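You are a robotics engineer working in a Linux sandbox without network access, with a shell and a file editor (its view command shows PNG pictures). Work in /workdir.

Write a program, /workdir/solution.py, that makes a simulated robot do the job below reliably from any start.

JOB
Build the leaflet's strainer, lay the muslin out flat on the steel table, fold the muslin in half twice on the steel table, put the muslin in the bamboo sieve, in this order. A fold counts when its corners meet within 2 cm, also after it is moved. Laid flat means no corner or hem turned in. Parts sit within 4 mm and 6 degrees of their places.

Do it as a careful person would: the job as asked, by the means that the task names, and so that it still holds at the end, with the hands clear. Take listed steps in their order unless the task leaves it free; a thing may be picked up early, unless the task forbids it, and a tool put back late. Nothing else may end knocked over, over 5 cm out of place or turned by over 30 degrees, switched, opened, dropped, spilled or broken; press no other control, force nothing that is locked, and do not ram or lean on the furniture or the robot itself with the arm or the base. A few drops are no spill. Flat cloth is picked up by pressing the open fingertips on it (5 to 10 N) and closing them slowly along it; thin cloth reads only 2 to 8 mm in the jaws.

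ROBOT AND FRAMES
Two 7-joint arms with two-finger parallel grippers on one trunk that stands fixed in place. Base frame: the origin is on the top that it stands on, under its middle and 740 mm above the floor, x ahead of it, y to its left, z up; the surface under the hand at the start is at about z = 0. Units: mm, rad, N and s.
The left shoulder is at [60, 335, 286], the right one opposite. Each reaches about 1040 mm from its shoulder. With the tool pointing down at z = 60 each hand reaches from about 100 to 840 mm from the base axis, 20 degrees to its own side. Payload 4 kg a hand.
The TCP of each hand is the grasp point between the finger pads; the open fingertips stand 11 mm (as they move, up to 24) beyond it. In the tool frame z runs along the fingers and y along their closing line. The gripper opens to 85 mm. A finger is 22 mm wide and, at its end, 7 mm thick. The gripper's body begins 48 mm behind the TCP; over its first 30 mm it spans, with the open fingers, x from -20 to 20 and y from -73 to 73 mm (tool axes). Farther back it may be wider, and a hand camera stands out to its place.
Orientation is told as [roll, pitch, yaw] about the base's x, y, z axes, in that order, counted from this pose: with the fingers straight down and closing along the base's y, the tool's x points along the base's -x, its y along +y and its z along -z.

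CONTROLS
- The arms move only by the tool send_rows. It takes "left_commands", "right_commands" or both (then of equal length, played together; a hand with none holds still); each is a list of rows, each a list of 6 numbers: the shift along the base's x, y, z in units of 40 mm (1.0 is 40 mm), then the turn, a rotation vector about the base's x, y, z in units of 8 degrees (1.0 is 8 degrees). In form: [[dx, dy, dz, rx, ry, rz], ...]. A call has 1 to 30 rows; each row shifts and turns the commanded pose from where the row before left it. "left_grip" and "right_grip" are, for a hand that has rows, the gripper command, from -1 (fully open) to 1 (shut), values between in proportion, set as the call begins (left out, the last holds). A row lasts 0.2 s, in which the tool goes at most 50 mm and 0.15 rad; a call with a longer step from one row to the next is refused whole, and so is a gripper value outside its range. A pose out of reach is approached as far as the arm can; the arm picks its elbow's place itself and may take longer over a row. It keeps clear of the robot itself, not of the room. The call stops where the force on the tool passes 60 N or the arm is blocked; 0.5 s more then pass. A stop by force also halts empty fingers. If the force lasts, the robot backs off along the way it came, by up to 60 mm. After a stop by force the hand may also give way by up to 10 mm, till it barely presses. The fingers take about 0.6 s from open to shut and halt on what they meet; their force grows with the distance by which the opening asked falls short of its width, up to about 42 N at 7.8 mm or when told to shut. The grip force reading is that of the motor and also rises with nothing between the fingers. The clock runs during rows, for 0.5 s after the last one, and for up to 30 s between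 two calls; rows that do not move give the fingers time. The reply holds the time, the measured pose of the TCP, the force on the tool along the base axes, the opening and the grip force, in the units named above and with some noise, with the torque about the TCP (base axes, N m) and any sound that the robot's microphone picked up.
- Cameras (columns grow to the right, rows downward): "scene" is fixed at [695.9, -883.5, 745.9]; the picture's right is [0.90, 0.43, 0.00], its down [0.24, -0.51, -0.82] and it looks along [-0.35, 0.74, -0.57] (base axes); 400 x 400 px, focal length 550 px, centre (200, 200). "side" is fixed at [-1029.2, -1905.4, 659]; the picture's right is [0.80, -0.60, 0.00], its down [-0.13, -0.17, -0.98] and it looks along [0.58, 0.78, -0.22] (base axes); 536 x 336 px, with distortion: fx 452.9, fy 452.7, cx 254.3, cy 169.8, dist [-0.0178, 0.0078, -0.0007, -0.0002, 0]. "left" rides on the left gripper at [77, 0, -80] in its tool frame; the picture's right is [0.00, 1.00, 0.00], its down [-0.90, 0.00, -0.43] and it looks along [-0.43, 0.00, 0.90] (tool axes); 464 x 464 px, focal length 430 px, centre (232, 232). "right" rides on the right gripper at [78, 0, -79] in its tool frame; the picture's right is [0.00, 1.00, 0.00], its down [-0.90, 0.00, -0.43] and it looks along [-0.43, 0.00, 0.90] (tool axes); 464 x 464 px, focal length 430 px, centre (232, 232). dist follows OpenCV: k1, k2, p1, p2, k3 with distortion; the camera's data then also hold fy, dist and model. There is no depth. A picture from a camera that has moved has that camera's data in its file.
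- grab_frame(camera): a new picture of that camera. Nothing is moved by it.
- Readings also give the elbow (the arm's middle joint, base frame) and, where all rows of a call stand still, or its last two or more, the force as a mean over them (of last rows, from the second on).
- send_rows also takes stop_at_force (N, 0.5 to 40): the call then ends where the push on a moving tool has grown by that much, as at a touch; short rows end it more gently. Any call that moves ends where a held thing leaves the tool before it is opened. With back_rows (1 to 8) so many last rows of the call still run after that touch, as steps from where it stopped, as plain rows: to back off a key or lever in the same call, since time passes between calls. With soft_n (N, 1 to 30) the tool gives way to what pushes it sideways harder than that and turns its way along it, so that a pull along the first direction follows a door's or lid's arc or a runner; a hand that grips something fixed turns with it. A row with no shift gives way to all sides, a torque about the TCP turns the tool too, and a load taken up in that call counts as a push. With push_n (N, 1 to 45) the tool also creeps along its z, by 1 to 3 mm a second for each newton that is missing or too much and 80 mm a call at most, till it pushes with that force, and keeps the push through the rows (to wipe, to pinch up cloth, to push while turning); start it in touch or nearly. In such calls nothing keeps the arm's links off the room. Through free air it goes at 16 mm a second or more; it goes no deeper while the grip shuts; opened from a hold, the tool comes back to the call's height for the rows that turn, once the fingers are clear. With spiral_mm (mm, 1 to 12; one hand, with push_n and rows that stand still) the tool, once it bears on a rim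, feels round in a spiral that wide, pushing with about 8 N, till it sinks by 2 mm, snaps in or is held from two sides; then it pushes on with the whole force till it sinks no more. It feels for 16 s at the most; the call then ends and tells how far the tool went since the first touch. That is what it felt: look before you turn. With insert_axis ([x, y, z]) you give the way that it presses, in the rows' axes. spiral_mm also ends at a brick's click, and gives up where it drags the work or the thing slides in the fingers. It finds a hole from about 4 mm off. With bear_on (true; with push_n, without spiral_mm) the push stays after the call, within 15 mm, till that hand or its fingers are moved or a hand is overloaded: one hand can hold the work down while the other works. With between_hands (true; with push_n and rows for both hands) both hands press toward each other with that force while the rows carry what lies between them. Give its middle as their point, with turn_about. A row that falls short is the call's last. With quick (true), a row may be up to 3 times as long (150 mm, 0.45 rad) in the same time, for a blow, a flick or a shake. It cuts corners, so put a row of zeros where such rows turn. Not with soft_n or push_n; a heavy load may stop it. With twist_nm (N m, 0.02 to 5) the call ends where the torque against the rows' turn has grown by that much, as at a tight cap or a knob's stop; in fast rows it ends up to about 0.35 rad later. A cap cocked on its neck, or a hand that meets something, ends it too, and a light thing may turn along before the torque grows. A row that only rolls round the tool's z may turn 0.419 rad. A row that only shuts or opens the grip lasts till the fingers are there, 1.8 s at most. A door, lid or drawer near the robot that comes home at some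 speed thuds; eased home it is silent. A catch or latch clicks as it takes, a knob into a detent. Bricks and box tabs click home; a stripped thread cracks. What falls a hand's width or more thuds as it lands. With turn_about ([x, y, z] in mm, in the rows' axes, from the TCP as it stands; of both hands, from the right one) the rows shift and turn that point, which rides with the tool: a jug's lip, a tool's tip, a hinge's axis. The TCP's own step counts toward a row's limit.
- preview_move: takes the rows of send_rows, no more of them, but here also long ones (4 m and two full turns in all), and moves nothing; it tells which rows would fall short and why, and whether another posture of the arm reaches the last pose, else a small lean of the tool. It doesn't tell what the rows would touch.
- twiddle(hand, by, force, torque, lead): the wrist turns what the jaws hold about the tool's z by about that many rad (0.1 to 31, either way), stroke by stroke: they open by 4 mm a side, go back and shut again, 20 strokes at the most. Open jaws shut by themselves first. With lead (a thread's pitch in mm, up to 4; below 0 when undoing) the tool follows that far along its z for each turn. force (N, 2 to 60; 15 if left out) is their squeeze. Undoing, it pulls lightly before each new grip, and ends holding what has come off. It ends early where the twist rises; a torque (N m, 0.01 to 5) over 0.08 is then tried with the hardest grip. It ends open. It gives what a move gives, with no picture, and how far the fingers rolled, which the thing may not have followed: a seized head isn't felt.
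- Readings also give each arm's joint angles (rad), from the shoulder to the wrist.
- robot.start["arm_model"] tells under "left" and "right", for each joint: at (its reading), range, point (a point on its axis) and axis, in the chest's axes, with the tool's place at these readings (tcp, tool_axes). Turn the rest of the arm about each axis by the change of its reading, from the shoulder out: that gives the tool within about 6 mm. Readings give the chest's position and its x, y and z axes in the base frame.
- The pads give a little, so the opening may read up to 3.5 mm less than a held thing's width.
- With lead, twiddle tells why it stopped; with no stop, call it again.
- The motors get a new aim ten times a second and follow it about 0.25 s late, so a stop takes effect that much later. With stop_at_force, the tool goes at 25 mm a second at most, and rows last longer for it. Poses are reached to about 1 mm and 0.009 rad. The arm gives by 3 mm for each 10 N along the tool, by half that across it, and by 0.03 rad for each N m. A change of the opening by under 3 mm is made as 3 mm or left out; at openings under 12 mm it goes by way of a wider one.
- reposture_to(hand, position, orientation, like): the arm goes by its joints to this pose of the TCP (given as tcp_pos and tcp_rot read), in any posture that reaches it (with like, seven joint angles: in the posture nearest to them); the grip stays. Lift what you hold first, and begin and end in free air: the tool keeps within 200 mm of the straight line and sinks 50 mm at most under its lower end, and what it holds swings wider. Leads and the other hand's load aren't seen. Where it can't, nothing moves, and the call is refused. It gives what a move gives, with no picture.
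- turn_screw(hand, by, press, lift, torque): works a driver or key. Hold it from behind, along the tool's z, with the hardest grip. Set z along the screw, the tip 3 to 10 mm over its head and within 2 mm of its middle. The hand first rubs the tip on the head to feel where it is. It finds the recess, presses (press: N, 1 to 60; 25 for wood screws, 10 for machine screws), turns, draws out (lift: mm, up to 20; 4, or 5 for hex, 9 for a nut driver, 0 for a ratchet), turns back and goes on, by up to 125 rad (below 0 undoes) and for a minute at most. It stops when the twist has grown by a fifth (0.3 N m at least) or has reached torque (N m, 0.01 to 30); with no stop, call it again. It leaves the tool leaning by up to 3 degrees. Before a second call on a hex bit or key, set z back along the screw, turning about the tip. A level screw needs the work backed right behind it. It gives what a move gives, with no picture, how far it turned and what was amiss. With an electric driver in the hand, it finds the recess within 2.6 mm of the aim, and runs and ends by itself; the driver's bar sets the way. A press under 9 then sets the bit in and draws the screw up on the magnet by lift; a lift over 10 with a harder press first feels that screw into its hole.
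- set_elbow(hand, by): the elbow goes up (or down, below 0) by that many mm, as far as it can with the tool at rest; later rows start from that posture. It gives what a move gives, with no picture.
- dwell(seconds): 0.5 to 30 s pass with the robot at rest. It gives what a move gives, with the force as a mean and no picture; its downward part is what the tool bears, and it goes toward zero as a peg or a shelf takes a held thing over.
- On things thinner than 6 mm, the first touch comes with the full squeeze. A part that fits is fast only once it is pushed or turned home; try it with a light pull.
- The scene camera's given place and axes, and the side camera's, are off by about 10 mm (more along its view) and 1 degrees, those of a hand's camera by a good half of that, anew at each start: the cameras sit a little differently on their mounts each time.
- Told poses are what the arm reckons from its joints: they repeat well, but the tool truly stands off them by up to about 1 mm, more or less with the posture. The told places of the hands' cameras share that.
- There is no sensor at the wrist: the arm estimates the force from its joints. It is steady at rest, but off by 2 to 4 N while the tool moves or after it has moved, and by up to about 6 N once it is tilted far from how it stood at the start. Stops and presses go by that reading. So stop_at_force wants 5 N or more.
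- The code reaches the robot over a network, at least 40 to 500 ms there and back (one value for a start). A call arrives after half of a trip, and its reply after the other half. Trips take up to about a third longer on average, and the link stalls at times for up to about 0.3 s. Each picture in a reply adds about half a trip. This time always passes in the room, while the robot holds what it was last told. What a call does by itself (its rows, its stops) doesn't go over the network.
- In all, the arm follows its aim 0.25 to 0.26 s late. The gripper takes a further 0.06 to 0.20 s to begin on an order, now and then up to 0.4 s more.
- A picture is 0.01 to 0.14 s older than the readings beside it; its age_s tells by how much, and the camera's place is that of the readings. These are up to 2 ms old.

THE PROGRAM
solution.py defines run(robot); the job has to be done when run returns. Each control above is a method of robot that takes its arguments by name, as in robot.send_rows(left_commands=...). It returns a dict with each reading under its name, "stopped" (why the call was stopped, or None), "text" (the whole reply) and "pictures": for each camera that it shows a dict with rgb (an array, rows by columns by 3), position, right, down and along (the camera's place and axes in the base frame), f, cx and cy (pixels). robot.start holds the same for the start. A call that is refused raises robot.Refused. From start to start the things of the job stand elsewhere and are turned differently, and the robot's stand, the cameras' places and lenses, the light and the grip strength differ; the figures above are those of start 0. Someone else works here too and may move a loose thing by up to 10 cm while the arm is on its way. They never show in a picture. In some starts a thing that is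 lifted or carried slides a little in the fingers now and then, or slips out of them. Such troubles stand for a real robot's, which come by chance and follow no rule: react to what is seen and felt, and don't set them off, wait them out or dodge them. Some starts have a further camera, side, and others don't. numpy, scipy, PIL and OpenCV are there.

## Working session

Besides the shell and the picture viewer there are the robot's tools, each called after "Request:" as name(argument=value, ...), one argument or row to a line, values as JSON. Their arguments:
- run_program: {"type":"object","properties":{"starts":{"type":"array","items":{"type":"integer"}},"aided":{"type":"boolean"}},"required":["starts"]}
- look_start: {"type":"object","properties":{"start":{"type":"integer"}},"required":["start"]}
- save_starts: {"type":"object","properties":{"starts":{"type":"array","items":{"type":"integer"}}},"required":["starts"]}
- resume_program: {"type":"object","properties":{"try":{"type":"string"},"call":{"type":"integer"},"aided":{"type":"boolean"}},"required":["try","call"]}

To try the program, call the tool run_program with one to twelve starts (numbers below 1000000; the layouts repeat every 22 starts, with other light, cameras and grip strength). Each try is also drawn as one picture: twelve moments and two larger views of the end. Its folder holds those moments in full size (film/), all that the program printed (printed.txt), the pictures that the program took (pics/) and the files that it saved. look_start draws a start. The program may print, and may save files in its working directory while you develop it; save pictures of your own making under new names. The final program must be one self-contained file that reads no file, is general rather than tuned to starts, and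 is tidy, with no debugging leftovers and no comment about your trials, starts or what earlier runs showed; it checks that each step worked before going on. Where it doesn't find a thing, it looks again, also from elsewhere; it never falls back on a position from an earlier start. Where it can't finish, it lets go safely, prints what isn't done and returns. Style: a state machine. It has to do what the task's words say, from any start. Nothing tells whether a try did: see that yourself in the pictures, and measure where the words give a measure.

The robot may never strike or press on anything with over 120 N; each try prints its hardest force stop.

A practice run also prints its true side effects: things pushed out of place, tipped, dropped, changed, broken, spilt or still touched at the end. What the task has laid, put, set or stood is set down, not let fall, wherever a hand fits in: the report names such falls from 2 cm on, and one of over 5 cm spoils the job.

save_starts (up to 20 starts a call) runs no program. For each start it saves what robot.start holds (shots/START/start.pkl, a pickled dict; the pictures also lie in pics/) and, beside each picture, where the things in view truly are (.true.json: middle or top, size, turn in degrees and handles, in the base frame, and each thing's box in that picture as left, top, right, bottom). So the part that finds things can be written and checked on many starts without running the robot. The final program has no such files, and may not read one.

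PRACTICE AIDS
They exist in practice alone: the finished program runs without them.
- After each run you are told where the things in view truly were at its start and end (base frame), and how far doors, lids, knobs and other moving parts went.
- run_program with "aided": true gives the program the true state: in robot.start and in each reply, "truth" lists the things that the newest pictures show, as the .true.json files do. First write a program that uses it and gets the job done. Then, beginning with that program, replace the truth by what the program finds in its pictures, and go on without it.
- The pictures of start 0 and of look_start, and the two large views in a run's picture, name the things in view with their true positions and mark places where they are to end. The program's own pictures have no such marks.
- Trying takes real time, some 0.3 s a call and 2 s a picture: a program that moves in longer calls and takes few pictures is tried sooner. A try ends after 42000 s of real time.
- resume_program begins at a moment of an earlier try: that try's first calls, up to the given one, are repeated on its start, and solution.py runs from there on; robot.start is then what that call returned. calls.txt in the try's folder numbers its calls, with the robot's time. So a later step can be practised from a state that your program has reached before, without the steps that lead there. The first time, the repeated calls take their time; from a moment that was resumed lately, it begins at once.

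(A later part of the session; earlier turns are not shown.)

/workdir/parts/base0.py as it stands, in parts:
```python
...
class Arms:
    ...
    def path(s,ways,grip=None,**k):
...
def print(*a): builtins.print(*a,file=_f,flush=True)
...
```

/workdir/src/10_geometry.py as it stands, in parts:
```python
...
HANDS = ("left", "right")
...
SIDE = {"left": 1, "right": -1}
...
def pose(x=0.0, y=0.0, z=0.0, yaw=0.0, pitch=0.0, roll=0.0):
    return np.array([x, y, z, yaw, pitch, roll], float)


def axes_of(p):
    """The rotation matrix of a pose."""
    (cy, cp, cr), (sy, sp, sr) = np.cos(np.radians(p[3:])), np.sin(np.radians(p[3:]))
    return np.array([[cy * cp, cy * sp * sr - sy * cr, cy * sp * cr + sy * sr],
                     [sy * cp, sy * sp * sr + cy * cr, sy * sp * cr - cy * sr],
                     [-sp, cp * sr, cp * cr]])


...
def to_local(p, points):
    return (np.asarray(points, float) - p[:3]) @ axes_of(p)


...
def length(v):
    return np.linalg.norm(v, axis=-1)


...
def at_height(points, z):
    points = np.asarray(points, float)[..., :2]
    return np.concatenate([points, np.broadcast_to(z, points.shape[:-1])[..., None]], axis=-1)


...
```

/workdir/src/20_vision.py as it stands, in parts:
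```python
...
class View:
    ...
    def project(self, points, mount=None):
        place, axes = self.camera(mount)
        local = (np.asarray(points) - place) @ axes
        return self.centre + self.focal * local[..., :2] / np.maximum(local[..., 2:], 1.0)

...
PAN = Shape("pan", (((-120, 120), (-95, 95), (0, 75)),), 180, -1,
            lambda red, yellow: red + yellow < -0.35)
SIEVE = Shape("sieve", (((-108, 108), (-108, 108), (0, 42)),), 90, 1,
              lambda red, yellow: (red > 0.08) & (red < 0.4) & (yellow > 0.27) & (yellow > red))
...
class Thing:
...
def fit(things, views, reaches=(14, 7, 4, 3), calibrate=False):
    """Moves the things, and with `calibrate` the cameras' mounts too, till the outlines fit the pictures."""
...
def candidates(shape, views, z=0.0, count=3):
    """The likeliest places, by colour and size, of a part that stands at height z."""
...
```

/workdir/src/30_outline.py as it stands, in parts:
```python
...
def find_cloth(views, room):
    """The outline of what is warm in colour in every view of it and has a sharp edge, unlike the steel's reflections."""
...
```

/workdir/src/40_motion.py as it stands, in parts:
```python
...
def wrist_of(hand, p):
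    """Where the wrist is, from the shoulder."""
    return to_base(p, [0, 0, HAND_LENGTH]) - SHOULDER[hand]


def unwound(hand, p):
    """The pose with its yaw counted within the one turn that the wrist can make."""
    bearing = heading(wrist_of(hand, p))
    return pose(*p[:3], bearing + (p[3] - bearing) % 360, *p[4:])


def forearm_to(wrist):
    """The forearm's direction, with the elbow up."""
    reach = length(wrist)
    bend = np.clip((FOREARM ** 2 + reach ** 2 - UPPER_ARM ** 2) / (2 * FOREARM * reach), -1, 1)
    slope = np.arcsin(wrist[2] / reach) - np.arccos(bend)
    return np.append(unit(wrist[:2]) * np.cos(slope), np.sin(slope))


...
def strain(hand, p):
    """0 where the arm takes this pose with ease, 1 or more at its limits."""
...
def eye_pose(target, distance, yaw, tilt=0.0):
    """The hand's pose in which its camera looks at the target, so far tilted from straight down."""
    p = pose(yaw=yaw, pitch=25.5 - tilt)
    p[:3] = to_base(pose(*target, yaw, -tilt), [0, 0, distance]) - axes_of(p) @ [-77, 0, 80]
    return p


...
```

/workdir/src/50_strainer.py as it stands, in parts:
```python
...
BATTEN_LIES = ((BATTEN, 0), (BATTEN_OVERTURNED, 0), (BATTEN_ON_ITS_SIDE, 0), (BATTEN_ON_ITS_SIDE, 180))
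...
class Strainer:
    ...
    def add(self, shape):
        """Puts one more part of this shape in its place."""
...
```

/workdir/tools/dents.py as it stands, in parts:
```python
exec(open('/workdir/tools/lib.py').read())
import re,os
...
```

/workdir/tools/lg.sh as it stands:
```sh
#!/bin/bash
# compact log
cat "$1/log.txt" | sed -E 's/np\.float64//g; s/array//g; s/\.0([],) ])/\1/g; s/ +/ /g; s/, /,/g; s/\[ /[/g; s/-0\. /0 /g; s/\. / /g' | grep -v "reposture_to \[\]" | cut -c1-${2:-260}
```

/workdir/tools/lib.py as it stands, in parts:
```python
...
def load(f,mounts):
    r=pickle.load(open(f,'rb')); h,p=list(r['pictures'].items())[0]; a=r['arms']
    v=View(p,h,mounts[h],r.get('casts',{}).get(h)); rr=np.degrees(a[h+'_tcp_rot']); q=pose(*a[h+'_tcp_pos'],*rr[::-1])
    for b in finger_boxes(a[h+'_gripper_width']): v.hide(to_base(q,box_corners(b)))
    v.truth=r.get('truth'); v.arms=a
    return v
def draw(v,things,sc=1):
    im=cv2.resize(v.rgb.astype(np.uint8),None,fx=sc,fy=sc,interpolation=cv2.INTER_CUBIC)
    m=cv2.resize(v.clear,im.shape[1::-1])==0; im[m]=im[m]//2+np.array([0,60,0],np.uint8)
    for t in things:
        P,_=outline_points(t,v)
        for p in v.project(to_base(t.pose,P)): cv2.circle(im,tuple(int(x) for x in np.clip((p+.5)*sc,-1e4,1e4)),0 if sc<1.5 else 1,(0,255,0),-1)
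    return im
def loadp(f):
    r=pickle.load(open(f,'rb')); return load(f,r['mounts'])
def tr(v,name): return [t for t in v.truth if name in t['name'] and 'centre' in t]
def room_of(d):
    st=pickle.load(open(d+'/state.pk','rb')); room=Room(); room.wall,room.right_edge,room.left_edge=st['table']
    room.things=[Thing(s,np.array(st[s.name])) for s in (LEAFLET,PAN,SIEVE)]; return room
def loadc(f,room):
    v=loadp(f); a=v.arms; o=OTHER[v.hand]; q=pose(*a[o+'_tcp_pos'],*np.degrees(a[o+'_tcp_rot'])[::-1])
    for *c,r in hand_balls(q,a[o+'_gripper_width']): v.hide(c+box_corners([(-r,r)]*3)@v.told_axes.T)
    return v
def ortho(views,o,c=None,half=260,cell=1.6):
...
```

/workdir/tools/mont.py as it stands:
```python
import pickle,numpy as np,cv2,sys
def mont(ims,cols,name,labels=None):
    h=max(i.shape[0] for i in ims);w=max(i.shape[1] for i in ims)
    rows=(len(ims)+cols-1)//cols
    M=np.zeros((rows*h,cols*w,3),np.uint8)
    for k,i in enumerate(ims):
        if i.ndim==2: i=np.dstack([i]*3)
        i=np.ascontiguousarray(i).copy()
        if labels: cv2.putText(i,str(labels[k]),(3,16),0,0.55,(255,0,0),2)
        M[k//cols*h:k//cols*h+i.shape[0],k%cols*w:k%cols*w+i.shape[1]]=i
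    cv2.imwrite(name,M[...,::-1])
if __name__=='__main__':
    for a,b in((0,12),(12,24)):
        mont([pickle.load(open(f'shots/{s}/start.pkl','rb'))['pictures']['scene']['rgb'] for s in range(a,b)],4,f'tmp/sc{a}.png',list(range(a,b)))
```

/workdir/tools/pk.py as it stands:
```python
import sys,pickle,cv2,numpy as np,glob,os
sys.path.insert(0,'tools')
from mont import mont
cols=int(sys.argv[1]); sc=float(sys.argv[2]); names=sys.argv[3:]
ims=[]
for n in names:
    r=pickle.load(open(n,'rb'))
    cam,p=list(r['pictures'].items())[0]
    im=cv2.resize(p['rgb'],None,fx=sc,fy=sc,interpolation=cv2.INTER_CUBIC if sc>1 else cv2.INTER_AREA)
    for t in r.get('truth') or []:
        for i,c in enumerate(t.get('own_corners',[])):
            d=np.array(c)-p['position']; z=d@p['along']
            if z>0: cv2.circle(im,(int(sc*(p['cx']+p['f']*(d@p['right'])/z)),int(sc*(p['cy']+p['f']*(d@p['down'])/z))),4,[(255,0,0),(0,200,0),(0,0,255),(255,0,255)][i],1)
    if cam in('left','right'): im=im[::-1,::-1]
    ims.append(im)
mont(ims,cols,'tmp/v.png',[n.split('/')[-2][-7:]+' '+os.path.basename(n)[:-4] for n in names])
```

View /workdir/tmp/v.png

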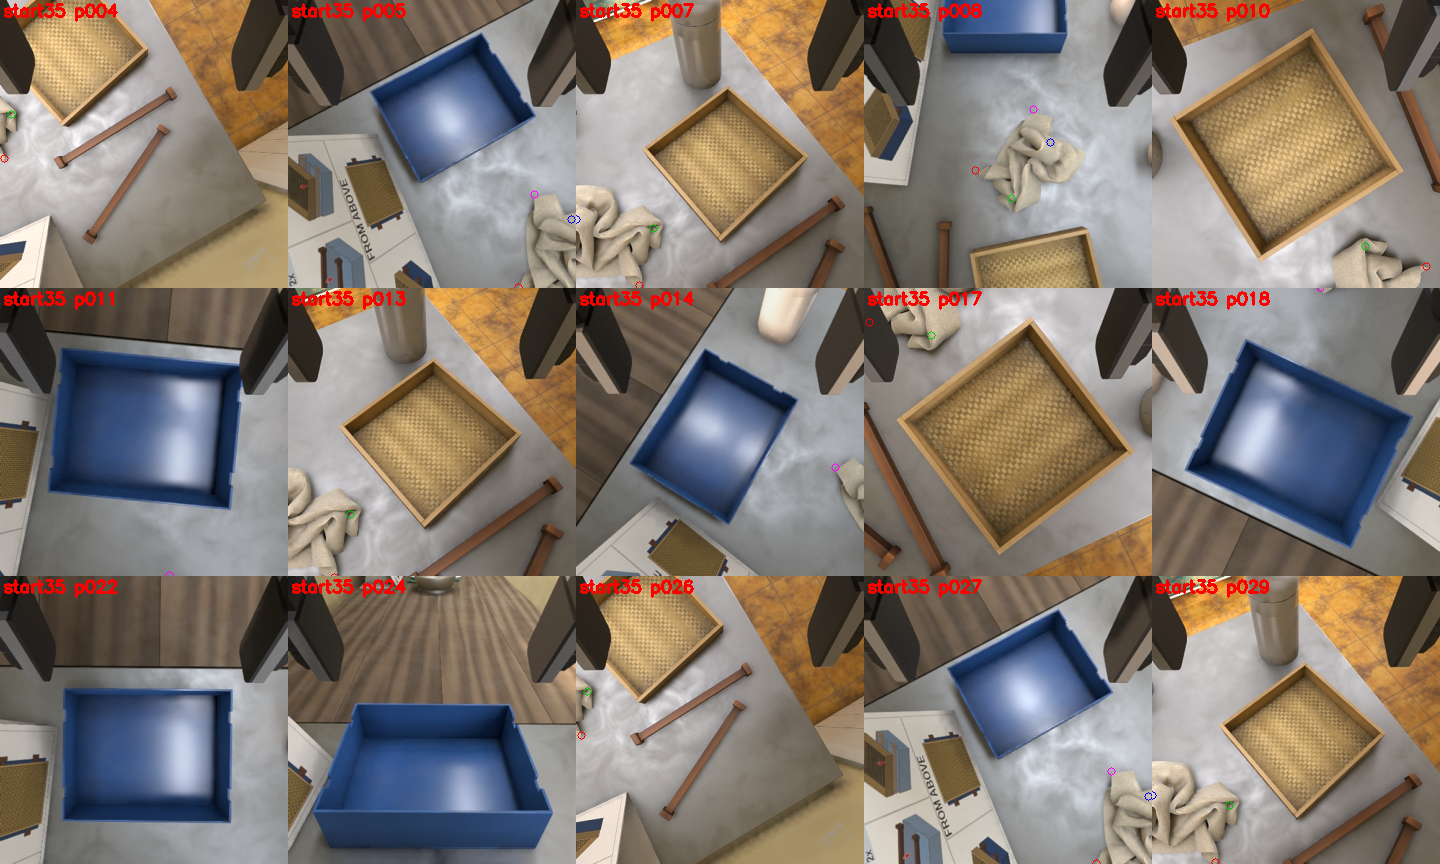

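```bash
cd /workdir; cat > tools/t_cal.py <<'E'
exec(open('/workdir/tools/lib.py').read())
from multiprocessing import Pool
def one(d):
    files=sorted(glob.glob(d+'/p*.pkl')); out=d[-11:]
    mounts={h:pose() for h in HANDS}; V=[load(f,mounts) for f in files[:12]]
    for v in V: v.known_cast=None
    T=[tr(v,'pan') for v in V if v.truth and tr(v,'pan')][0][0]; S=[tr(v,'bamboo') for v in V if v.truth and tr(v,'bamboo')][0][0]
    marks = candidates(SIEVE, V[:4], count=1) + candidates(PAN, V[:4], count=1)
    for name,views,reaches in eval(sys.argv[1]):
        fit(marks, V[:views], reaches, calibrate=True)
        pan=Thing(PAN,marks[1].pose.copy()); fit([pan],V[10:12],(7,4,3))
        out+=f" |{name} {mounts['right']} pan{marks[1].pose[:2]-T['centre'][:2]} {marks[1].match:.2f} insp{pan.pose[:2]-T['centre'][:2]} {pan.match:.2f} sv{marks[0].pose[:2]-S['centre'][:2]} {marks[0].match:.2f}"
    return out.replace('  ',' ').replace('  ',' ')
print('\n'.join(Pool(2).map(one,sorted(sum([glob.glob(f'/workdir/runs/{r}*') for r in sys.argv[2:]],[])))))
E
time python3 tools/t_cal.py "[('a',10,(26,20,14,7,4,3)),('b',10,(7,4,3))]" 038
```

```text
038_start35 |a [ 7.3 7.5 -7. -0.4 -0.3 0.3] pan[ 0.3 -1.4] 0.90 insp[ 3.1 -1.2] 0.71 sv[ 0.5 -0.2] 0.97 |b [ 7.3 7.5 -7. -0.4 -0.3 0.3] pan[ 0.3 -1.4] 0.90 insp[ 3.1 -1.2] 0.71 sv[ 0.5 -0.2] 0.97
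038_start36 |a [ 0.6 2.2 -5.8 0.2 -0.2 -0.2] pan[-0.2 0.1] 0.84 insp[-0.3 -0.3] 0.90 sv[-0.4 0.2] 1.00 |b [ 0.6 2.2 -5.8 0.2 -0.2 -0.2] pan[-0.2 0.1] 0.84 insp[-0.3 -0.3] 0.90 sv[-0.4 0.2] 1.00
038_start37 |a [ 4.2 0.1 5.3 -0.3 -0.9 1. ] pan[ 1. -1.1] 0.91 insp[ 1.5 -0.6] 0.76 sv[-0.1 -0. ] 0.99 |b [ 4.2 0.1 5.3 -0.3 -0.9 1. ] pan[ 1. -1.1] 0.91 insp[ 1.5 -0.6] 0.76 sv[-0.1 -0. ] 0.99
038_start38 |a [-3.9 -3.6 3.6 -0.2 0.3 -0.2] pan[-0. 0.7] 0.87 insp[0.2 0.5] 0.90 sv[0. 1.] 1.00 |b [-3.9 -3.6 3.6 -0.2 0.3 -0.2] pan[-0. 0.7] 0.87 insp[0.2 0.5] 0.90 sv[0. 1.] 1.00
038_start39 |a [-1.4 -2.4 0.2 -0.4 0.2 -0.4] pan[ 0.2 -0. ] 0.91 insp[0.5 0.2] 0.90 sv[ 0.3 -0.1] 1.00 |b [-1.4 -2.4 0.2 -0.4 0.2 -0.4] pan[ 0.2 -0. ] 0.91 insp[0.5 0.2] 0.90 sv[ 0.3 -0.1] 1.00
038_start40 |a [ 2.8 4.7 -0.7 -0.2 -0. 0.3] pan[-0.8 -0.1] 0.90 insp[-1.1 -0.2] 0.90 sv[-0.3 0.2] 0.99 |b [ 2.8 4.7 -0.7 -0.2 -0. 0.3] pan[-0.8 -0.1] 0.90 insp[-1.1 -0.2] 0.90 sv[-0.3 0.2] 0.99
038_start41 |a [ 1. 1.3 -5.9 0.1 0.2 -0.2] pan[-0.3 -0.1] 0.79 insp[-0.5 -0.5] 0.89 sv[ 0.1 -0.7] 1.00 |b [ 1. 1.3 -5.9 0.1 0.2 -0.2] pan[-0.3 -0.1] 0.79 insp[-0.5 -0.5] 0.89 sv[ 0.1 -0.7] 1.00
038_start42 |a [ 2.9 -2.6 -7.6 0.2 -0.4 -0.3] pan[0.3 0.4] 0.87 insp[0.5 0.4] 0.89 sv[-1. 0.4] 0.99 |b [ 2.9 -2.6 -7.6 0.2 -0.4 -0.3] pan[0.3 0.4] 0.87 insp[0.5 0.4] 0.89 sv[-1. 0.4] 0.99
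038_start43 |a [ 0.1 2.1 -3.5 0.3 -0.4 -0.4] pan[0. 0.] 0.87 insp[0.1 0.2] 0.90 sv[-0.1 -0. ] 0.94 |b [ 0.1 2.1 -3.5 0.3 -0.4 -0.4] pan[0. 0.] 0.87 insp[0.1 0.2] 0.90 sv[-0.1 -0. ] 0.94
038_start44 |a [ 3.5 4.4 3.6 -0.1 0.2 0.6] pan[ 0. -0.3] 0.91 insp[ 1.6 -0.3] 0.78 sv[0.1 0.1] 1.00 |b [ 3.5 4.4 3.6 -0.1 0.2 0.6] pan[ 0. -0.3] 0.91 insp[ 1.6 -0.3] 0.78 sv[0.1 0.1] 1.00
038_start45 |a [ 3.4 -12.9 -1.8 -0.7 0.1 -1. ] pan[0.7 0.6] 0.83 insp[0.1 0.9] 0.87 sv[0.6 0.2] 0.91 |b [ 3.4 -12.9 -1.8 -0.7 0.1 -1. ] pan[0.7 0.6] 0.83 insp[0.1 0.9] 0.87 sv[0.6 0.2] 0.91
038_start47 |a [ 5.2 5.4 -5.1 -0.2 0.4 -0.1] pan[0. 0.4] 0.92 insp[0.3 0.4] 0.91 sv[0.1 0.3] 1.00 |b [ 5.2 5.4 -5.1 -0.2 0.4 -0.1] pan[0. 0.4] 0.92 insp[0.3 0.4] 0.91 sv[0.1 0.3] 1.00
real	1m8.546s
user	2m13.696s
sys	0m1.053s
```

```bash
cd /workdir; python3 - <<'E'
import pickle,glob
for d in sorted(glob.glob('runs/038_*')):
    fs=sorted(glob.glob(d+'/p*.pkl'))
    print(d[-7:],[{k:v for k,v in list(pickle.load(open(f,'rb'))['pictures'].values())[0].items() if k not in('rgb','position','right','down','along')} for f in fs[:2]])
s=set()
for f in glob.glob('shots/*/start.pkl'):
    r=pickle.load(open(f,'rb'))
    for h in('left','right'): s.add(tuple(sorted(r['pictures'][h]))+r['pictures'][h]['rgb'].shape)
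print(s)
E
cat > tmp/t.py <<'E'
exec(open('/workdir/tools/lib.py').read())
d='runs/038_start35'; files=sorted(glob.glob(d+'/p*.pkl')); V=[loadp(f) for f in files[:12]]
M=V[-1].mount.copy(); V=[v for v in V if v.hand=='right']; ims=[]
for v in V:
    v.mount=M.copy(); t=Thing(PAN,pose(340,-320)); ims.append(draw(v,[t],1)); fit([t],[v],(7,4,3)); print(t.pose,t.match,v.told_place,np.array(v.arms['right_joint angles']))
mont(ims[1:],3,'tmp/v.png')
E
python3 tmp/t.py
```

```text
start35 [{'f': 429.6, 'cx': 232.0, 'cy': 232.0, 'age_s': 0.038}, {'f': 429.6, 'cx': 232.0, 'cy': 232.0, 'age_s': 0.046}]
start36 [{'f': 429.6, 'cx': 232.0, 'cy': 232.0, 'age_s': 0.048}, {'f': 429.6, 'cx': 232.0, 'cy': 232.0, 'age_s': 0.041}]
start37 [{'f': 429.6, 'cx': 232.0, 'cy': 232.0, 'age_s': 0.037}, {'f': 429.6, 'cx': 232.0, 'cy': 232.0, 'age_s': 0.038}]
start38 [{'f': 429.6, 'cx': 232.0, 'cy': 232.0, 'age_s': 0.051}, {'f': 429.6, 'cx': 232.0, 'cy': 232.0, 'age_s': 0.035}]
start39 [{'f': 429.6, 'cx': 232.0, 'cy': 232.0, 'age_s': 0.045}, {'f': 429.6, 'cx': 232.0, 'cy': 232.0, 'age_s': 0.028}]
start40 [{'f': 429.6, 'cx': 232.0, 'cy': 232.0, 'age_s': 0.032}, {'f': 429.6, 'cx': 232.0, 'cy': 232.0, 'age_s': 0.027}]
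start41 [{'f': 429.6, 'cx': 232.0, 'cy': 232.0, 'age_s': 0.044}, {'f': 429.6, 'cx': 232.0, 'cy': 232.0, 'age_s': 0.044}]
start42 [{'f': 429.6, 'cx': 232.0, 'cy': 232.0, 'age_s': 0.023}, {'f': 429.6, 'cx': 232.0, 'cy': 232.0, 'age_s': 0.046}]
start43 [{'f': 429.6, 'cx': 232.0, 'cy': 232.0, 'age_s': 0.04}, {'f': 429.6, 'cx': 232.0, 'cy': 232.0, 'age_s': 0.022}]
start44 [{'f': 429.6, 'cx': 232.0, 'cy': 232.0, 'age_s': 0.087}, {'f': 429.6, 'cx': 232.0, 'cy': 232.0, 'age_s': 0.09}]
start45 [{'f': 429.6, 'cx': 232.0, 'cy': 232.0, 'age_s': 0.028}, {'f': 429.6, 'cx': 232.0, 'cy': 232.0, 'age_s': 0.023}]
start47 [{'f': 429.6, 'cx': 232.0, 'cy': 232.0, 'age_s': 0.043}, {'f': 429.6, 'cx': 232.0, 'cy': 232.0, 'age_s': 0.044}]
{('age_s', 'along', 'cx', 'cy', 'down', 'f', 'position', 'rgb', 'right', 464, 464, 3)}
[ 340.2 -322.1   -0.    -0.2    0.    -0. ] 0.9386281578586976 [ 446.5 -198.9  531.8] [-0.1  0.  -0.2  1.5 -0.2  1.5  1. ]
[ 341.4 -323.4   -0.     0.4    0.    -0. ] 0.9402985054908665 [329.7  74.9 532. ] [ 0.4  0.2 -0.5  1.3 -0.1  1.5  0.7]
[ 340.2 -321.3   -0.     0.1    0.     0. ] 0.8931297700174233 [ 337.6 -310.1  414.4] [-0.4  0.1  0.1  1.9 -0.4  1.5  2.2]
[ 340.4 -321.4   -0.    -0.1    0.     0. ] 0.8916083907167831 [ 417.3 -264.6  506.1] [-0.3 -0.2 -0.2  1.7 -0.2  1.4  0.6]
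[ 340.5 -321.3    0.     0.1   -0.    -0. ] 0.8811188802377622 [ 339.  -310.9  415.6] [ 0.5 -0.  -0.2  2.   0.4  1.3 -1.9]
[ 339.3 -321.6   -0.     0.     0.    -0. ] 0.8731884048922759 [ 339.7 -366.2  445.5] [-0.7  0.1 -0.   1.7 -0.4  1.6  2.3]
[ 343.7 -320.9    0.    -0.3   -0.    -0. ] 0.9373134318957096 [340.6 -74.1 302.1] [ 0.4  0.4 -0.6  1.7  0.5  1.5  0.5]
```

View /workdir/tmp/v.png

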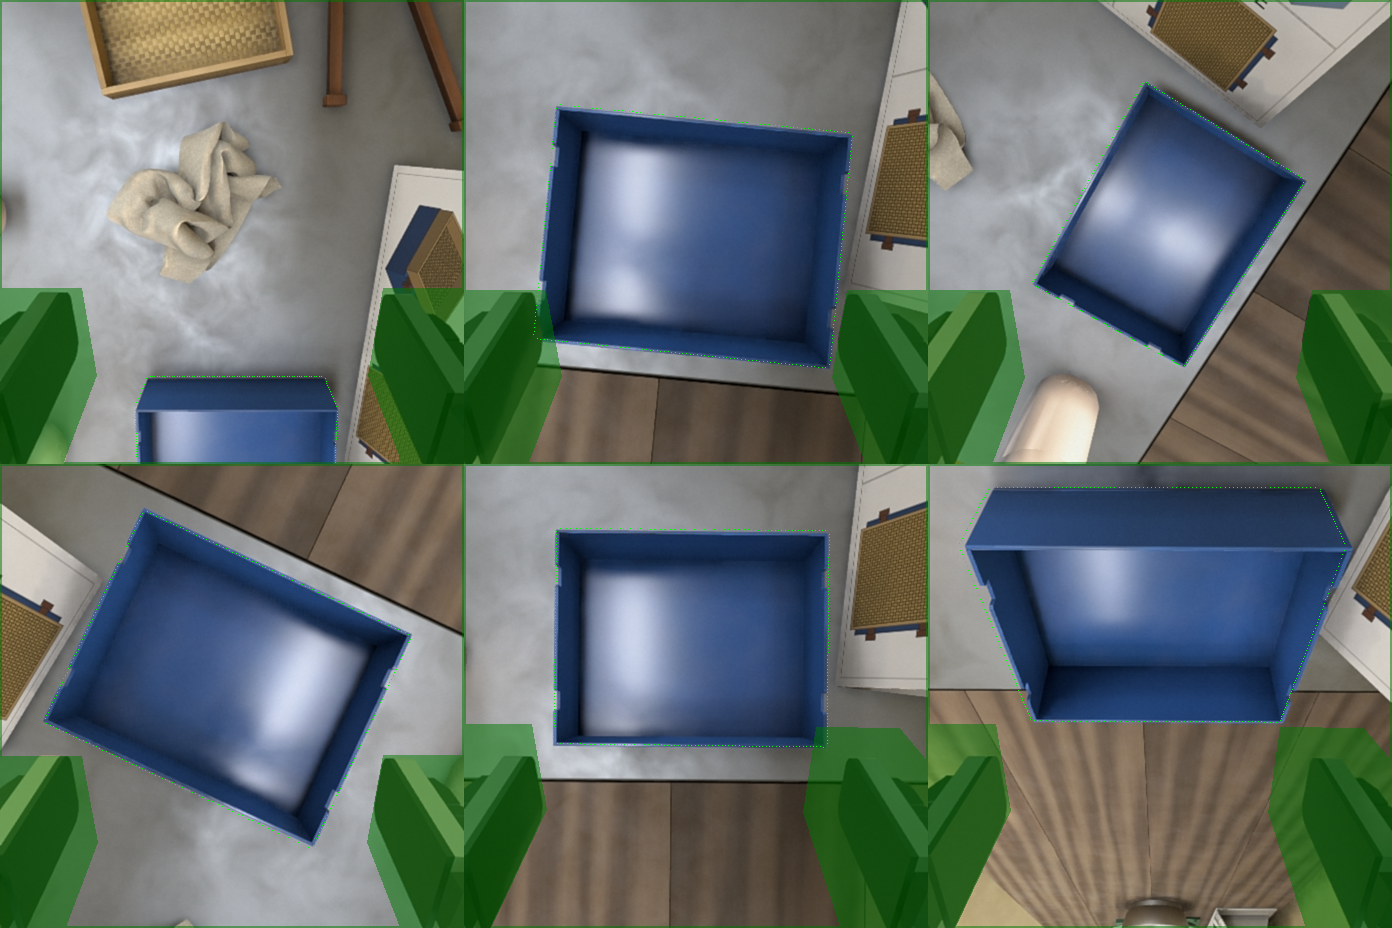

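```bash
cd /workdir; cat > tmp/t.py <<'E'
exec(open('/workdir/tools/lib.py').read())
np.set_printoptions(precision=2)
for d in ('runs/038_start35','runs/038_start44','runs/038_start36'):
  files=sorted(glob.glob(d+'/p*.pkl'))
  for f in files[8:19]:
    r=pickle.load(open(f,'rb')); h,p=list(r['pictures'].items())[0]; a=r['arms']; q=pose(*a[h+'_tcp_pos'],*np.degrees(a[h+'_tcp_rot'])[::-1])
    print(f[-8:],h,to_local(q,p['position']),np.array(p['along'])@axes_of(q)*57.3,a['t'],r.get('t'),np.array(a['chest position']),np.array(a['chest axes'])[0]*57.3)
print(r.keys(), r['text'][:300])
E
python3 tmp/t.py; sed -n 18,40p runs/038_start35/calls.txt | cut -c1-100
```

```text
p017.pkl left [-76.92  -0.35  79.02] [ 24.72   0.01 -51.69] 43.0 None [  0.   -0.  285.8] [57.3  0.   0. ]
p018.pkl right [-77.87  -0.33  80.11] [ 24.67   0.03 -51.72] 43.0 None [  0.   -0.  285.8] [57.3  0.   0. ]
p022.pkl right [-77.61  -0.5   80.01] [ 24.76  -0.02 -51.68] 71.0 None [  0.   -0.  285.8] [57.3  0.   0. ]
p024.pkl right [-77.34  -0.59  79.86] [ 24.72  -0.01 -51.7 ] 74.9 None [  0.   -0.  285.8] [57.3  0.   0. ]
p026.pkl left [-76.64  -0.57  78.89] [ 24.66   0.06 -51.72] 79.2 None [  0.   -0.  285.8] [57.3  0.   0. ]
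p027.pkl right [-77.67  -0.2   79.56] [ 24.75   0.02 -51.68] 79.2 None [  0.   -0.  285.8] [57.3  0.   0. ]
p029.pkl left [-76.63  -0.64  78.82] [ 24.59   0.03 -51.76] 83.2 None [  0.   -0.  285.8] [57.3  0.   0. ]
p030.pkl right [-77.25  -0.11  80.04] [ 24.7    0.02 -51.7 ] 83.2 None [  0.   -0.  285.8] [57.3  0.   0. ]
p033.pkl right [-77.94  -0.23  79.97] [ 24.63  -0.03 -51.74] 93.6 None [  0.   -0.  285.8] [57.3  0.   0. ]
p035.pkl right [-77.72  -0.6   80.12] [ 24.63   0.08 -51.74] 100.9 None [  0.   -0.  285.8] [57.3  0.   0. ]
p037.pkl right [-77.47  -0.58  79.96] [ 24.6    0.12 -51.75] 106.7 None [  0.   -0.  285.8] [57.3  0.   0. ]
p017.pkl left [-76.8   -0.74  78.94] [ 24.68   0.05 -51.71] 37.0 None [  0.    0.2 285.9] [57.3  0.   0. ]
p018.pkl right [-78.09  -0.01  79.95] [ 24.69  -0.08 -51.71] 37.0 None [  0.    0.2 285.9] [57.3  0.   0. ]
p023.pkl right [-77.63  -0.18  80.13] [ 24.59  -0.03 -51.76] 71.3 None [  0.    0.2 285.9] [57.3  0.   0. ]
p025.pkl right [-77.27  -0.55  80.03] [ 24.63   0.08 -51.73] 75.1 None [  0.    0.2 285.9] [57.3  0.   0. ]
p027.pkl left [-76.89  -0.67  78.8 ] [ 24.67   0.02 -51.72] 79.2 None [  0.    0.2 285.9] [57.3  0.   0. ]
p028.pkl right [-77.44  -0.76  79.94] [ 24.66   0.06 -51.72] 79.2 None [  0.    0.2 285.9] [57.3  0.   0. ]
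p030.pkl left [-76.84  -0.85  78.97] [ 24.7   0.1 -51.7] 83.2 None [  0.    0.2 285.9] [57.3  0.   0. ]
p031.pkl right [-77.51  -0.16  80.26] [ 24.65   0.07 -51.73] 83.2 None [  0.    0.2 285.9] [57.3  0.   0. ]
p034.pkl right [-77.52  -0.63  80.03] [ 24.64   0.11 -51.73] 94.3 None [  0.    0.2 285.9] [57.3  0.   0. ]
p036.pkl right [-77.79  -0.61  80.04] [ 24.64   0.02 -51.73] 98.6 None [  0.    0.2 285.9] [57.3  0.   0. ]
p038.pkl right [-77.57  -0.47  80.06] [ 24.67   0.11 -51.72] 102.5 None [  0.    0.2 285.9] [57.3  0.   0. ]
p017.pkl left [-76.69  -0.59  79.01] [ 24.66  -0.06 -51.72] 37.6 None [ -0.1  -0.1 285.7] [57.3  0.   0. ]
p018.pkl right [-77.76  -0.23  80.14] [ 24.69  -0.   -51.71] 37.6 None [ -0.1  -0.1 285.7] [57.3  0.   0. ]
p024.pkl right [-77.79  -0.52  79.93] [ 24.61  -0.05 -51.74] 74.7 None [ -0.1  -0.1 285.7] [57.3  0.   0. ]
p026.pkl right [-76.8   -0.57  80.36] [ 24.53   0.07 -51.79] 78.6 None [ -0.1  -0.1 285.7] [57.3  0.   0. ]
p028.pkl left [-76.56  -0.73  79.09] [ 24.68  -0.05 -51.71] 82.8 None [ -0.1  -0.1 285.7] [57.3  0.   0. ]
p029.pkl right [-77.64  -0.42  79.62] [ 24.73  -0.07 -51.69] 82.8 None [ -0.1  -0.1 285.7] [57.3  0.   0. ]
p031.pkl left [-76.68  -0.54  78.98] [ 24.71   0.05 -51.7 ] 86.6 None [ -0.1  -0.1 285.7] [57.3  0.   0. ]
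p032.pkl right [-77.37  -0.56  80.12] [ 24.6   -0.03 -51.75] 86.6 None [ -0.1  -0.1 285.7] [57.3  0.   0. ]
p035.pkl right [-77.91  -0.57  79.96] [ 24.69   0.05 -51.71] 97.3 None [ -0.1  -0.1 285.7] [57.3  0.   0. ]
p037.pkl right [-77.77  -0.54  80.54] [ 24.52  -0.02 -51.79] 102.1 None [ -0.1  -0.1 285.7] [57.3  0.   0. ]
p039.pkl right [-77.49  -0.57  80.57] [ 24.59  -0.01 -51.75] 106.0 None [ -0.1  -0.1 285.7] [57.3  0.   0. ]
dict_keys(['stopped', 'text', 'taken', 'truth', 'pictures', 'arms', 'mounts', 'casts']) taken
18 44.0 s grab_frame
19 58.3 s send_rows
20 64.1 s send_rows
21 71.0 s reposture_to
22 71.4 s grab_frame
23 74.9 s send_rows
24 75.3 s grab_frame
25 79.2 s send_rows
26 79.6 s grab_frame
27 80.2 s grab_frame
28 83.2 s send_rows
29 83.6 s grab_frame
30 84.1 s grab_frame
31 89.5 s send_rows
32 93.6 s send_rows
33 94.0 s grab_frame
34 100.9 s send_rows
35 101.3 s grab_frame
36 106.7 s send_rows
37 107.1 s grab_frame
38 108.7 s send_rows
39 110.3 s send_rows
40 117.1 s send_rows
```

```bash
cd /workdir; ls runs/038_start45/p*.pkl | head -42 | sed 's/.*\/p//; s/.pkl//' | tr '\n' ' '; python3 tools/pk.py 3 1 $(for n in 037 039 041 061 063 065; do echo runs/038_start45/p$n.pkl; done)
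```

```text
004 005 007 008 011 012 015 016 020 021 026 028 030 031 033 034 037 039 041 050 052 054 055 057 058 061 063 065 073 075 077 078 080 081 084 086 088 095 097 099 100 102 
```

View /workdir/tmp/v.png

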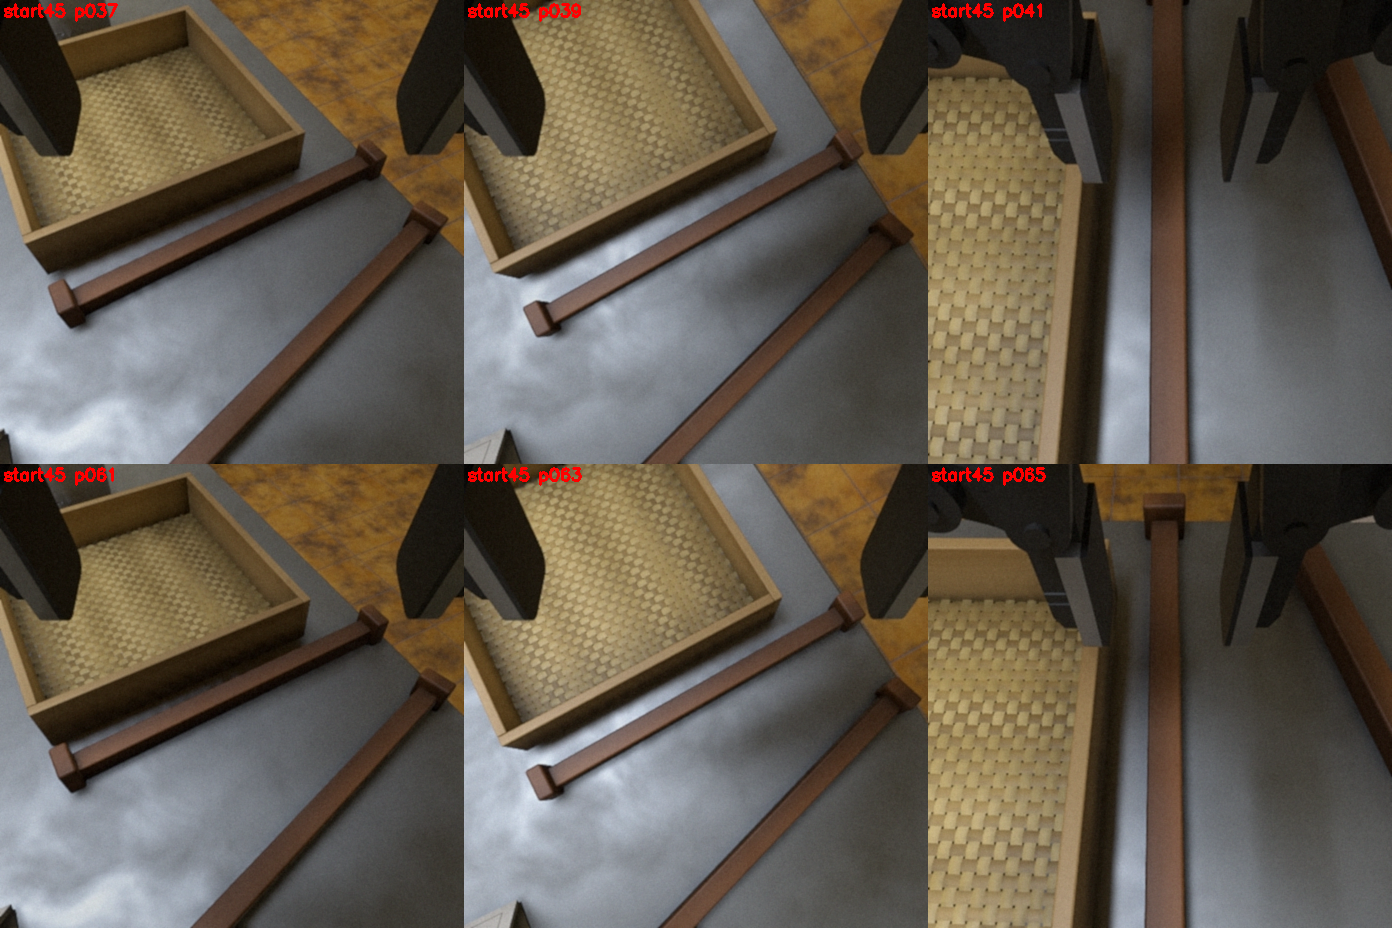

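```bash
cd /workdir; cat > tools/t_exam.py <<'E'
exec(open('/workdir/tools/lib.py').read())
from multiprocessing import Pool
import os
def one(d):
    if not os.path.exists(d+'/log.txt'): return []
    files=sorted(glob.glob(d+'/p*.pkl')); out=[]
    for l in open(d+'/log.txt'):
        if '] examine [' in l and len(l.split('examine [')[1].split(']')[0].split())==4:
            n=int(l[1:].split()[0]); V=[loadp(f) for f in [f for f in files if int(f.split('/p')[-1][:-4])<=n][-2:]]
            if V[0].hand!=V[1].hand or V[0].told_axes[2,2]<-0.87 or not tr(V[1],'batten'): continue
            T=min(tr(V[1],'batten'),key=lambda t:length(V[1].project(np.array(t['centre']))-232))
            if T['centre'][2]>20: continue
            p=pose(*np.array(T['centre'][:2])+[2,-2],0,T['yaw']+0.5); res=[]
            for mode in range(3):
                G=[Thing(s,p+pose(yaw=t)) for s,t in BATTEN_LIES]; m=0
                if mode==0:
                    for v in V:
                        for g in G: fit([g],[v])
                        m=m+np.array([g.match for g in G])
                if mode==1:
                    for v,r in zip(V[::-1],((14,7,4,3),(6,4,3))):
                        for g in G: fit([g],[v],r)
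                        m=m+np.array([g.match for g in G])
                if mode==2:
                    for g in G: fit([g],V[1:]); fit([g],V,(7,4,3))
                    m=2*np.array([g.match for g in G])
                res.append(m*100)
            out.append((d[-11:],n,T['tilt'],res))
    return out
R=sum(Pool(2).map(one,sorted(sum([glob.glob(f'/workdir/runs/{r}*') for r in sys.argv[1:]],[]))),[])
print(len(R))
for d,n,t,res in R:
    ok={0:[0],180:[1],90:[2,3]}.get(int(round(t/90)*90))
    mar=[round(max(m[k] for k in ok)-max(m[k] for k in range(4) if k not in ok)) for m in res]
    if t>20 or min(mar)<6: print(d,n,t,mar,*[m.astype(int) for m in res])
E
time python3 tools/t_exam.py 028 029 030 031 032 033 034 038
```

```text
66
034_start27 65 0 [12, 51, -9] [196 184 138 127] [196 145 138 127] [109 118  52  53]
034_start30 66 0 [5, 5, 21] [197 193 152 140] [197 193 152 140] [163 109 142 134]
034_start32 37 0 [13, 1, 59] [194 181 141 127] [156 155 114 127] [137  78  42  50]
038_start37 35 0 [11, 0, 22] [181 170 124 118] [153 152 131 111] [151  82 130 109]
038_start40 59 0 [27, 0, 27] [191 165 135 129] [154 154 117 129] [154  82 110 128]
038_start45 63 0 [-15, 12, 43] [ 97 112 105  92] [124 112  80 101] [138  63  49  95]
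038_start45 108 0 [5, 33, 43] [171 166 126 139] [171 134 126 138] [171  98 121 128]
038_start45 132 0 [4, 37, 43] [169 165 127 135] [169 131 127 129] [167  98 117 124]
038_start45 201 0 [3, 28, 44] [168 165 124 140] [168 135 124 140] [168  99 116 123]
real	0m52.209s
user	1m29.635s
sys	0m0.515s
```

```bash
cd /workdir; for s in 44 47; do tools/lg.sh runs/038_start$s 420 | grep -B1 -A3 -m2 "joint 6" | cut -c1-420; echo; done; grep -h "  ! " runs/03[48]_*/log.txt | sed -E 's/^\[[^]]*\] +! //; s/[0-9.]+/N/g' | cut -c1-150 | sort | uniq -c | sort -rn | head -20
cat > tmp/t.py <<'E'
exec(open('/workdir/tools/lib.py').read())
for place in ((230,-90),(230,170),(420,-90),(420,170),(330,100)):
    for h in HANDS:
        for tilt in (20,28):
            p=unwound(h,eye_pose(at_height(np.array(place)+[-15,50*SIDE[h]],0),560,180+35*SIDE[h],tilt)); w=wrist_of(h,p)
            print(place,h,tilt,p,round(length(w)),round(np.degrees(np.arccos(-forearm_to(w)@axes_of(p)[:,2]))),round(strain(h,p),2))
E
python3 tmp/t.py
```

```text
[258 t646 r1671] SETBACK stopped in row 5 (right hand): the held thing left the tool; the commanded pose is now the measured one
[259 t650 r1687] ! send_rows ['right hand out of reach,approached as far as the arm can: row 19 (row 19: joint 6 at its end (1 is at the shoulder); short by 12 mm and 0.07 rad)']
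[259 t650 r1687] Traceback (most recent call last): File "solution.py",line 1590,in run o=M.look(); share=o.area/HEM**2 File "solution.py",line 1327,in look views += self.glance(np.clip(place,(230,-90),(420,170))) ~~~~~~~~~~~^^^^^^^^^^^^^^^^^^^^^^^^^^^^^^^^^^^^^^^^ File "solution.py",line 1319,in glance return self.arms.look_from({ ~~~~~~~~~~~~~~~~~~~^^ hand: self.arms.viewpoint(hand,at_height(place + [-15,50 * SIDE[

[202 t476 r1097] stroke 0.33 left [186.8 91.7 25 237.8 6 0 ] [-0.7 0.7 -1.5 0.3 -0.2 -0.1] [-1.3 1.7 1.5] [0.8 -4.4 20.5]
[207 t483 r1109] ! send_rows ['right hand out of reach,approached as far as the arm can: row 3 (row 3: joint 6 at its end (1 is at the shoulder); short by 16 mm and 0.01 rad)']
[207 t483 r1109] Traceback (most recent call last): File "solution.py",line 1590,in run o=M.look(); share=o.area/HEM**2 File "solution.py",line 1327,in look views += self.glance(np.clip(place,(230,-90),(420,170))) ~~~~~~~~~~~^^^^^^^^^^^^^^^^^^^^^^^^^^^^^^^^^^^^^^^^ File "solution.py",line 1319,in glance return self.arms.look_from({ ~~~~~~~~~~~~~~~~~~~^^ hand: self.arms.viewpoint(hand,at_height(place + [-15,50 * SIDE[

    209 reposture_to []
      3 send_rows ['stopped in row N (right hand): the held thing left the tool; the commanded pose is now the measured one']
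      3 send_rows ['stopped in row N (left hand): the held thing left the tool; the commanded pose is now the measured one']
      3 send_rows ['right hand out of reach, approached as far as the arm can: row N (row N: joint N at its end (N is at the shoulder); short by N mm and N ra
      1 send_rows ['the left tool went since the first touch: [N, N, -N]']
      1 send_rows ['left hand out of reach, approached as far as the arm can: row N (row N: the arm would meet the other arm; short by N mm and N rad)']
      1 send_rows ['left hand out of reach, approached as far as the arm can: row N (row N: joint N at its end (N is at the shoulder); short by N mm and N rad
(230, -90) left 20 [315.4  30.3 439.2 215.    5.5   0. ] 608 99 0.2
(230, -90) left 28 [364.5  64.7 417.9 215.   -2.5   0. ] 603 97 0.08
(230, -90) right 20 [ 315.4 -210.3  439.2  145.     5.5    0. ] 535 96 0.03
(230, -90) right 28 [ 364.5 -244.7  417.9  145.    -2.5    0. ] 549 95 0.02
(230, 170) left 20 [315.4 290.3 439.2 215.    5.5   0. ] 520 95 0.28
(230, 170) left 28 [364.5 324.7 417.9 215.   -2.5   0. ] 543 96 0.04
(230, 170) right 20 [315.4  49.7 439.2 145.    5.5   0. ] 654 104 0.43
(230, 170) right 28 [364.5  15.3 417.9 145.   -2.5   0. ] 642 100 0.23
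(420, -90) left 20 [505.4  30.3 439.2 215.    5.5   0. ] 703 110 0.73
(420, -90) left 28 [554.5  64.7 417.9 215.   -2.5   0. ] 721 116 1.04
(420, -90) right 20 [ 505.4 -210.3  439.2  145.     5.5    0. ] 641 98 0.17
(420, -90) right 28 [ 554.5 -244.7  417.9  145.    -2.5    0. ] 676 106 0.53
(420, 170) left 20 [505.4 290.3 439.2 215.    5.5   0. ] 628 96 0.07
(420, 170) left 28 [554.5 324.7 417.9 215.   -2.5   0. ] 671 105 0.5
(420, 170) right 20 [505.4  49.7 439.2 145.    5.5   0. ] 743 127 1.61
(420, 170) right 28 [554.5  15.3 417.9 145.   -2.5   0. ] 754 127 1.75
(330, 100) left 20 [415.4 220.3 439.2 215.    5.5   0. ] 583 95 0.0
(330, 100) left 28 [464.5 254.7 417.9 215.   -2.5   0. ] 611 98 0.16
(330, 100) right 20 [415.4 -20.3 439.2 145.    5.5   0. ] 658 103 0.38
(330, 100) right 28 [464.5 -54.7 417.9 145.   -2.5   0. ] 665 103 0.4
```

```bash
cd /workdir; cat > tools/hid.py <<'E'
exec(open('/workdir/tools/lib.py').read())
import os
ims=[]
for d in sorted(sum([glob.glob(f'/workdir/runs/{r}*') for r in sys.argv[1:]],[])):
    if not os.path.exists(d+'/state.pk'): continue
    room=room_of(d); files=sorted(glob.glob(d+'/p*.pkl')); c=0
    for l in open(d+'/log.txt'):
        if ' LOOK ' in l:
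            n=int(l[1:].split()[0]); k=int(l.split('LOOK ')[1].split()[0])
            if k<4 or c>=2: continue
            c+=1; V=[loadc(f,room) for f in [f for f in files if int(f.split('/p')[-1][:-4])<=n][-k:]]
            O=[find_cloth(V[:j],room) for j in range(2,k+1,2)]
            if O[0] is None: continue
            im=ortho(V[:2],O[0],half=280,cell=2); cv2.putText(im,f"{d[-2:]}:{n} {[o and len(o.hidden) for o in O]}",(2,12),0,0.45,(255,0,0),1); ims.append(im)
mont(ims[:15],5,'tmp/v.png')
E
python3 tools/hid.py 038 040
```

```text
(no output)
```

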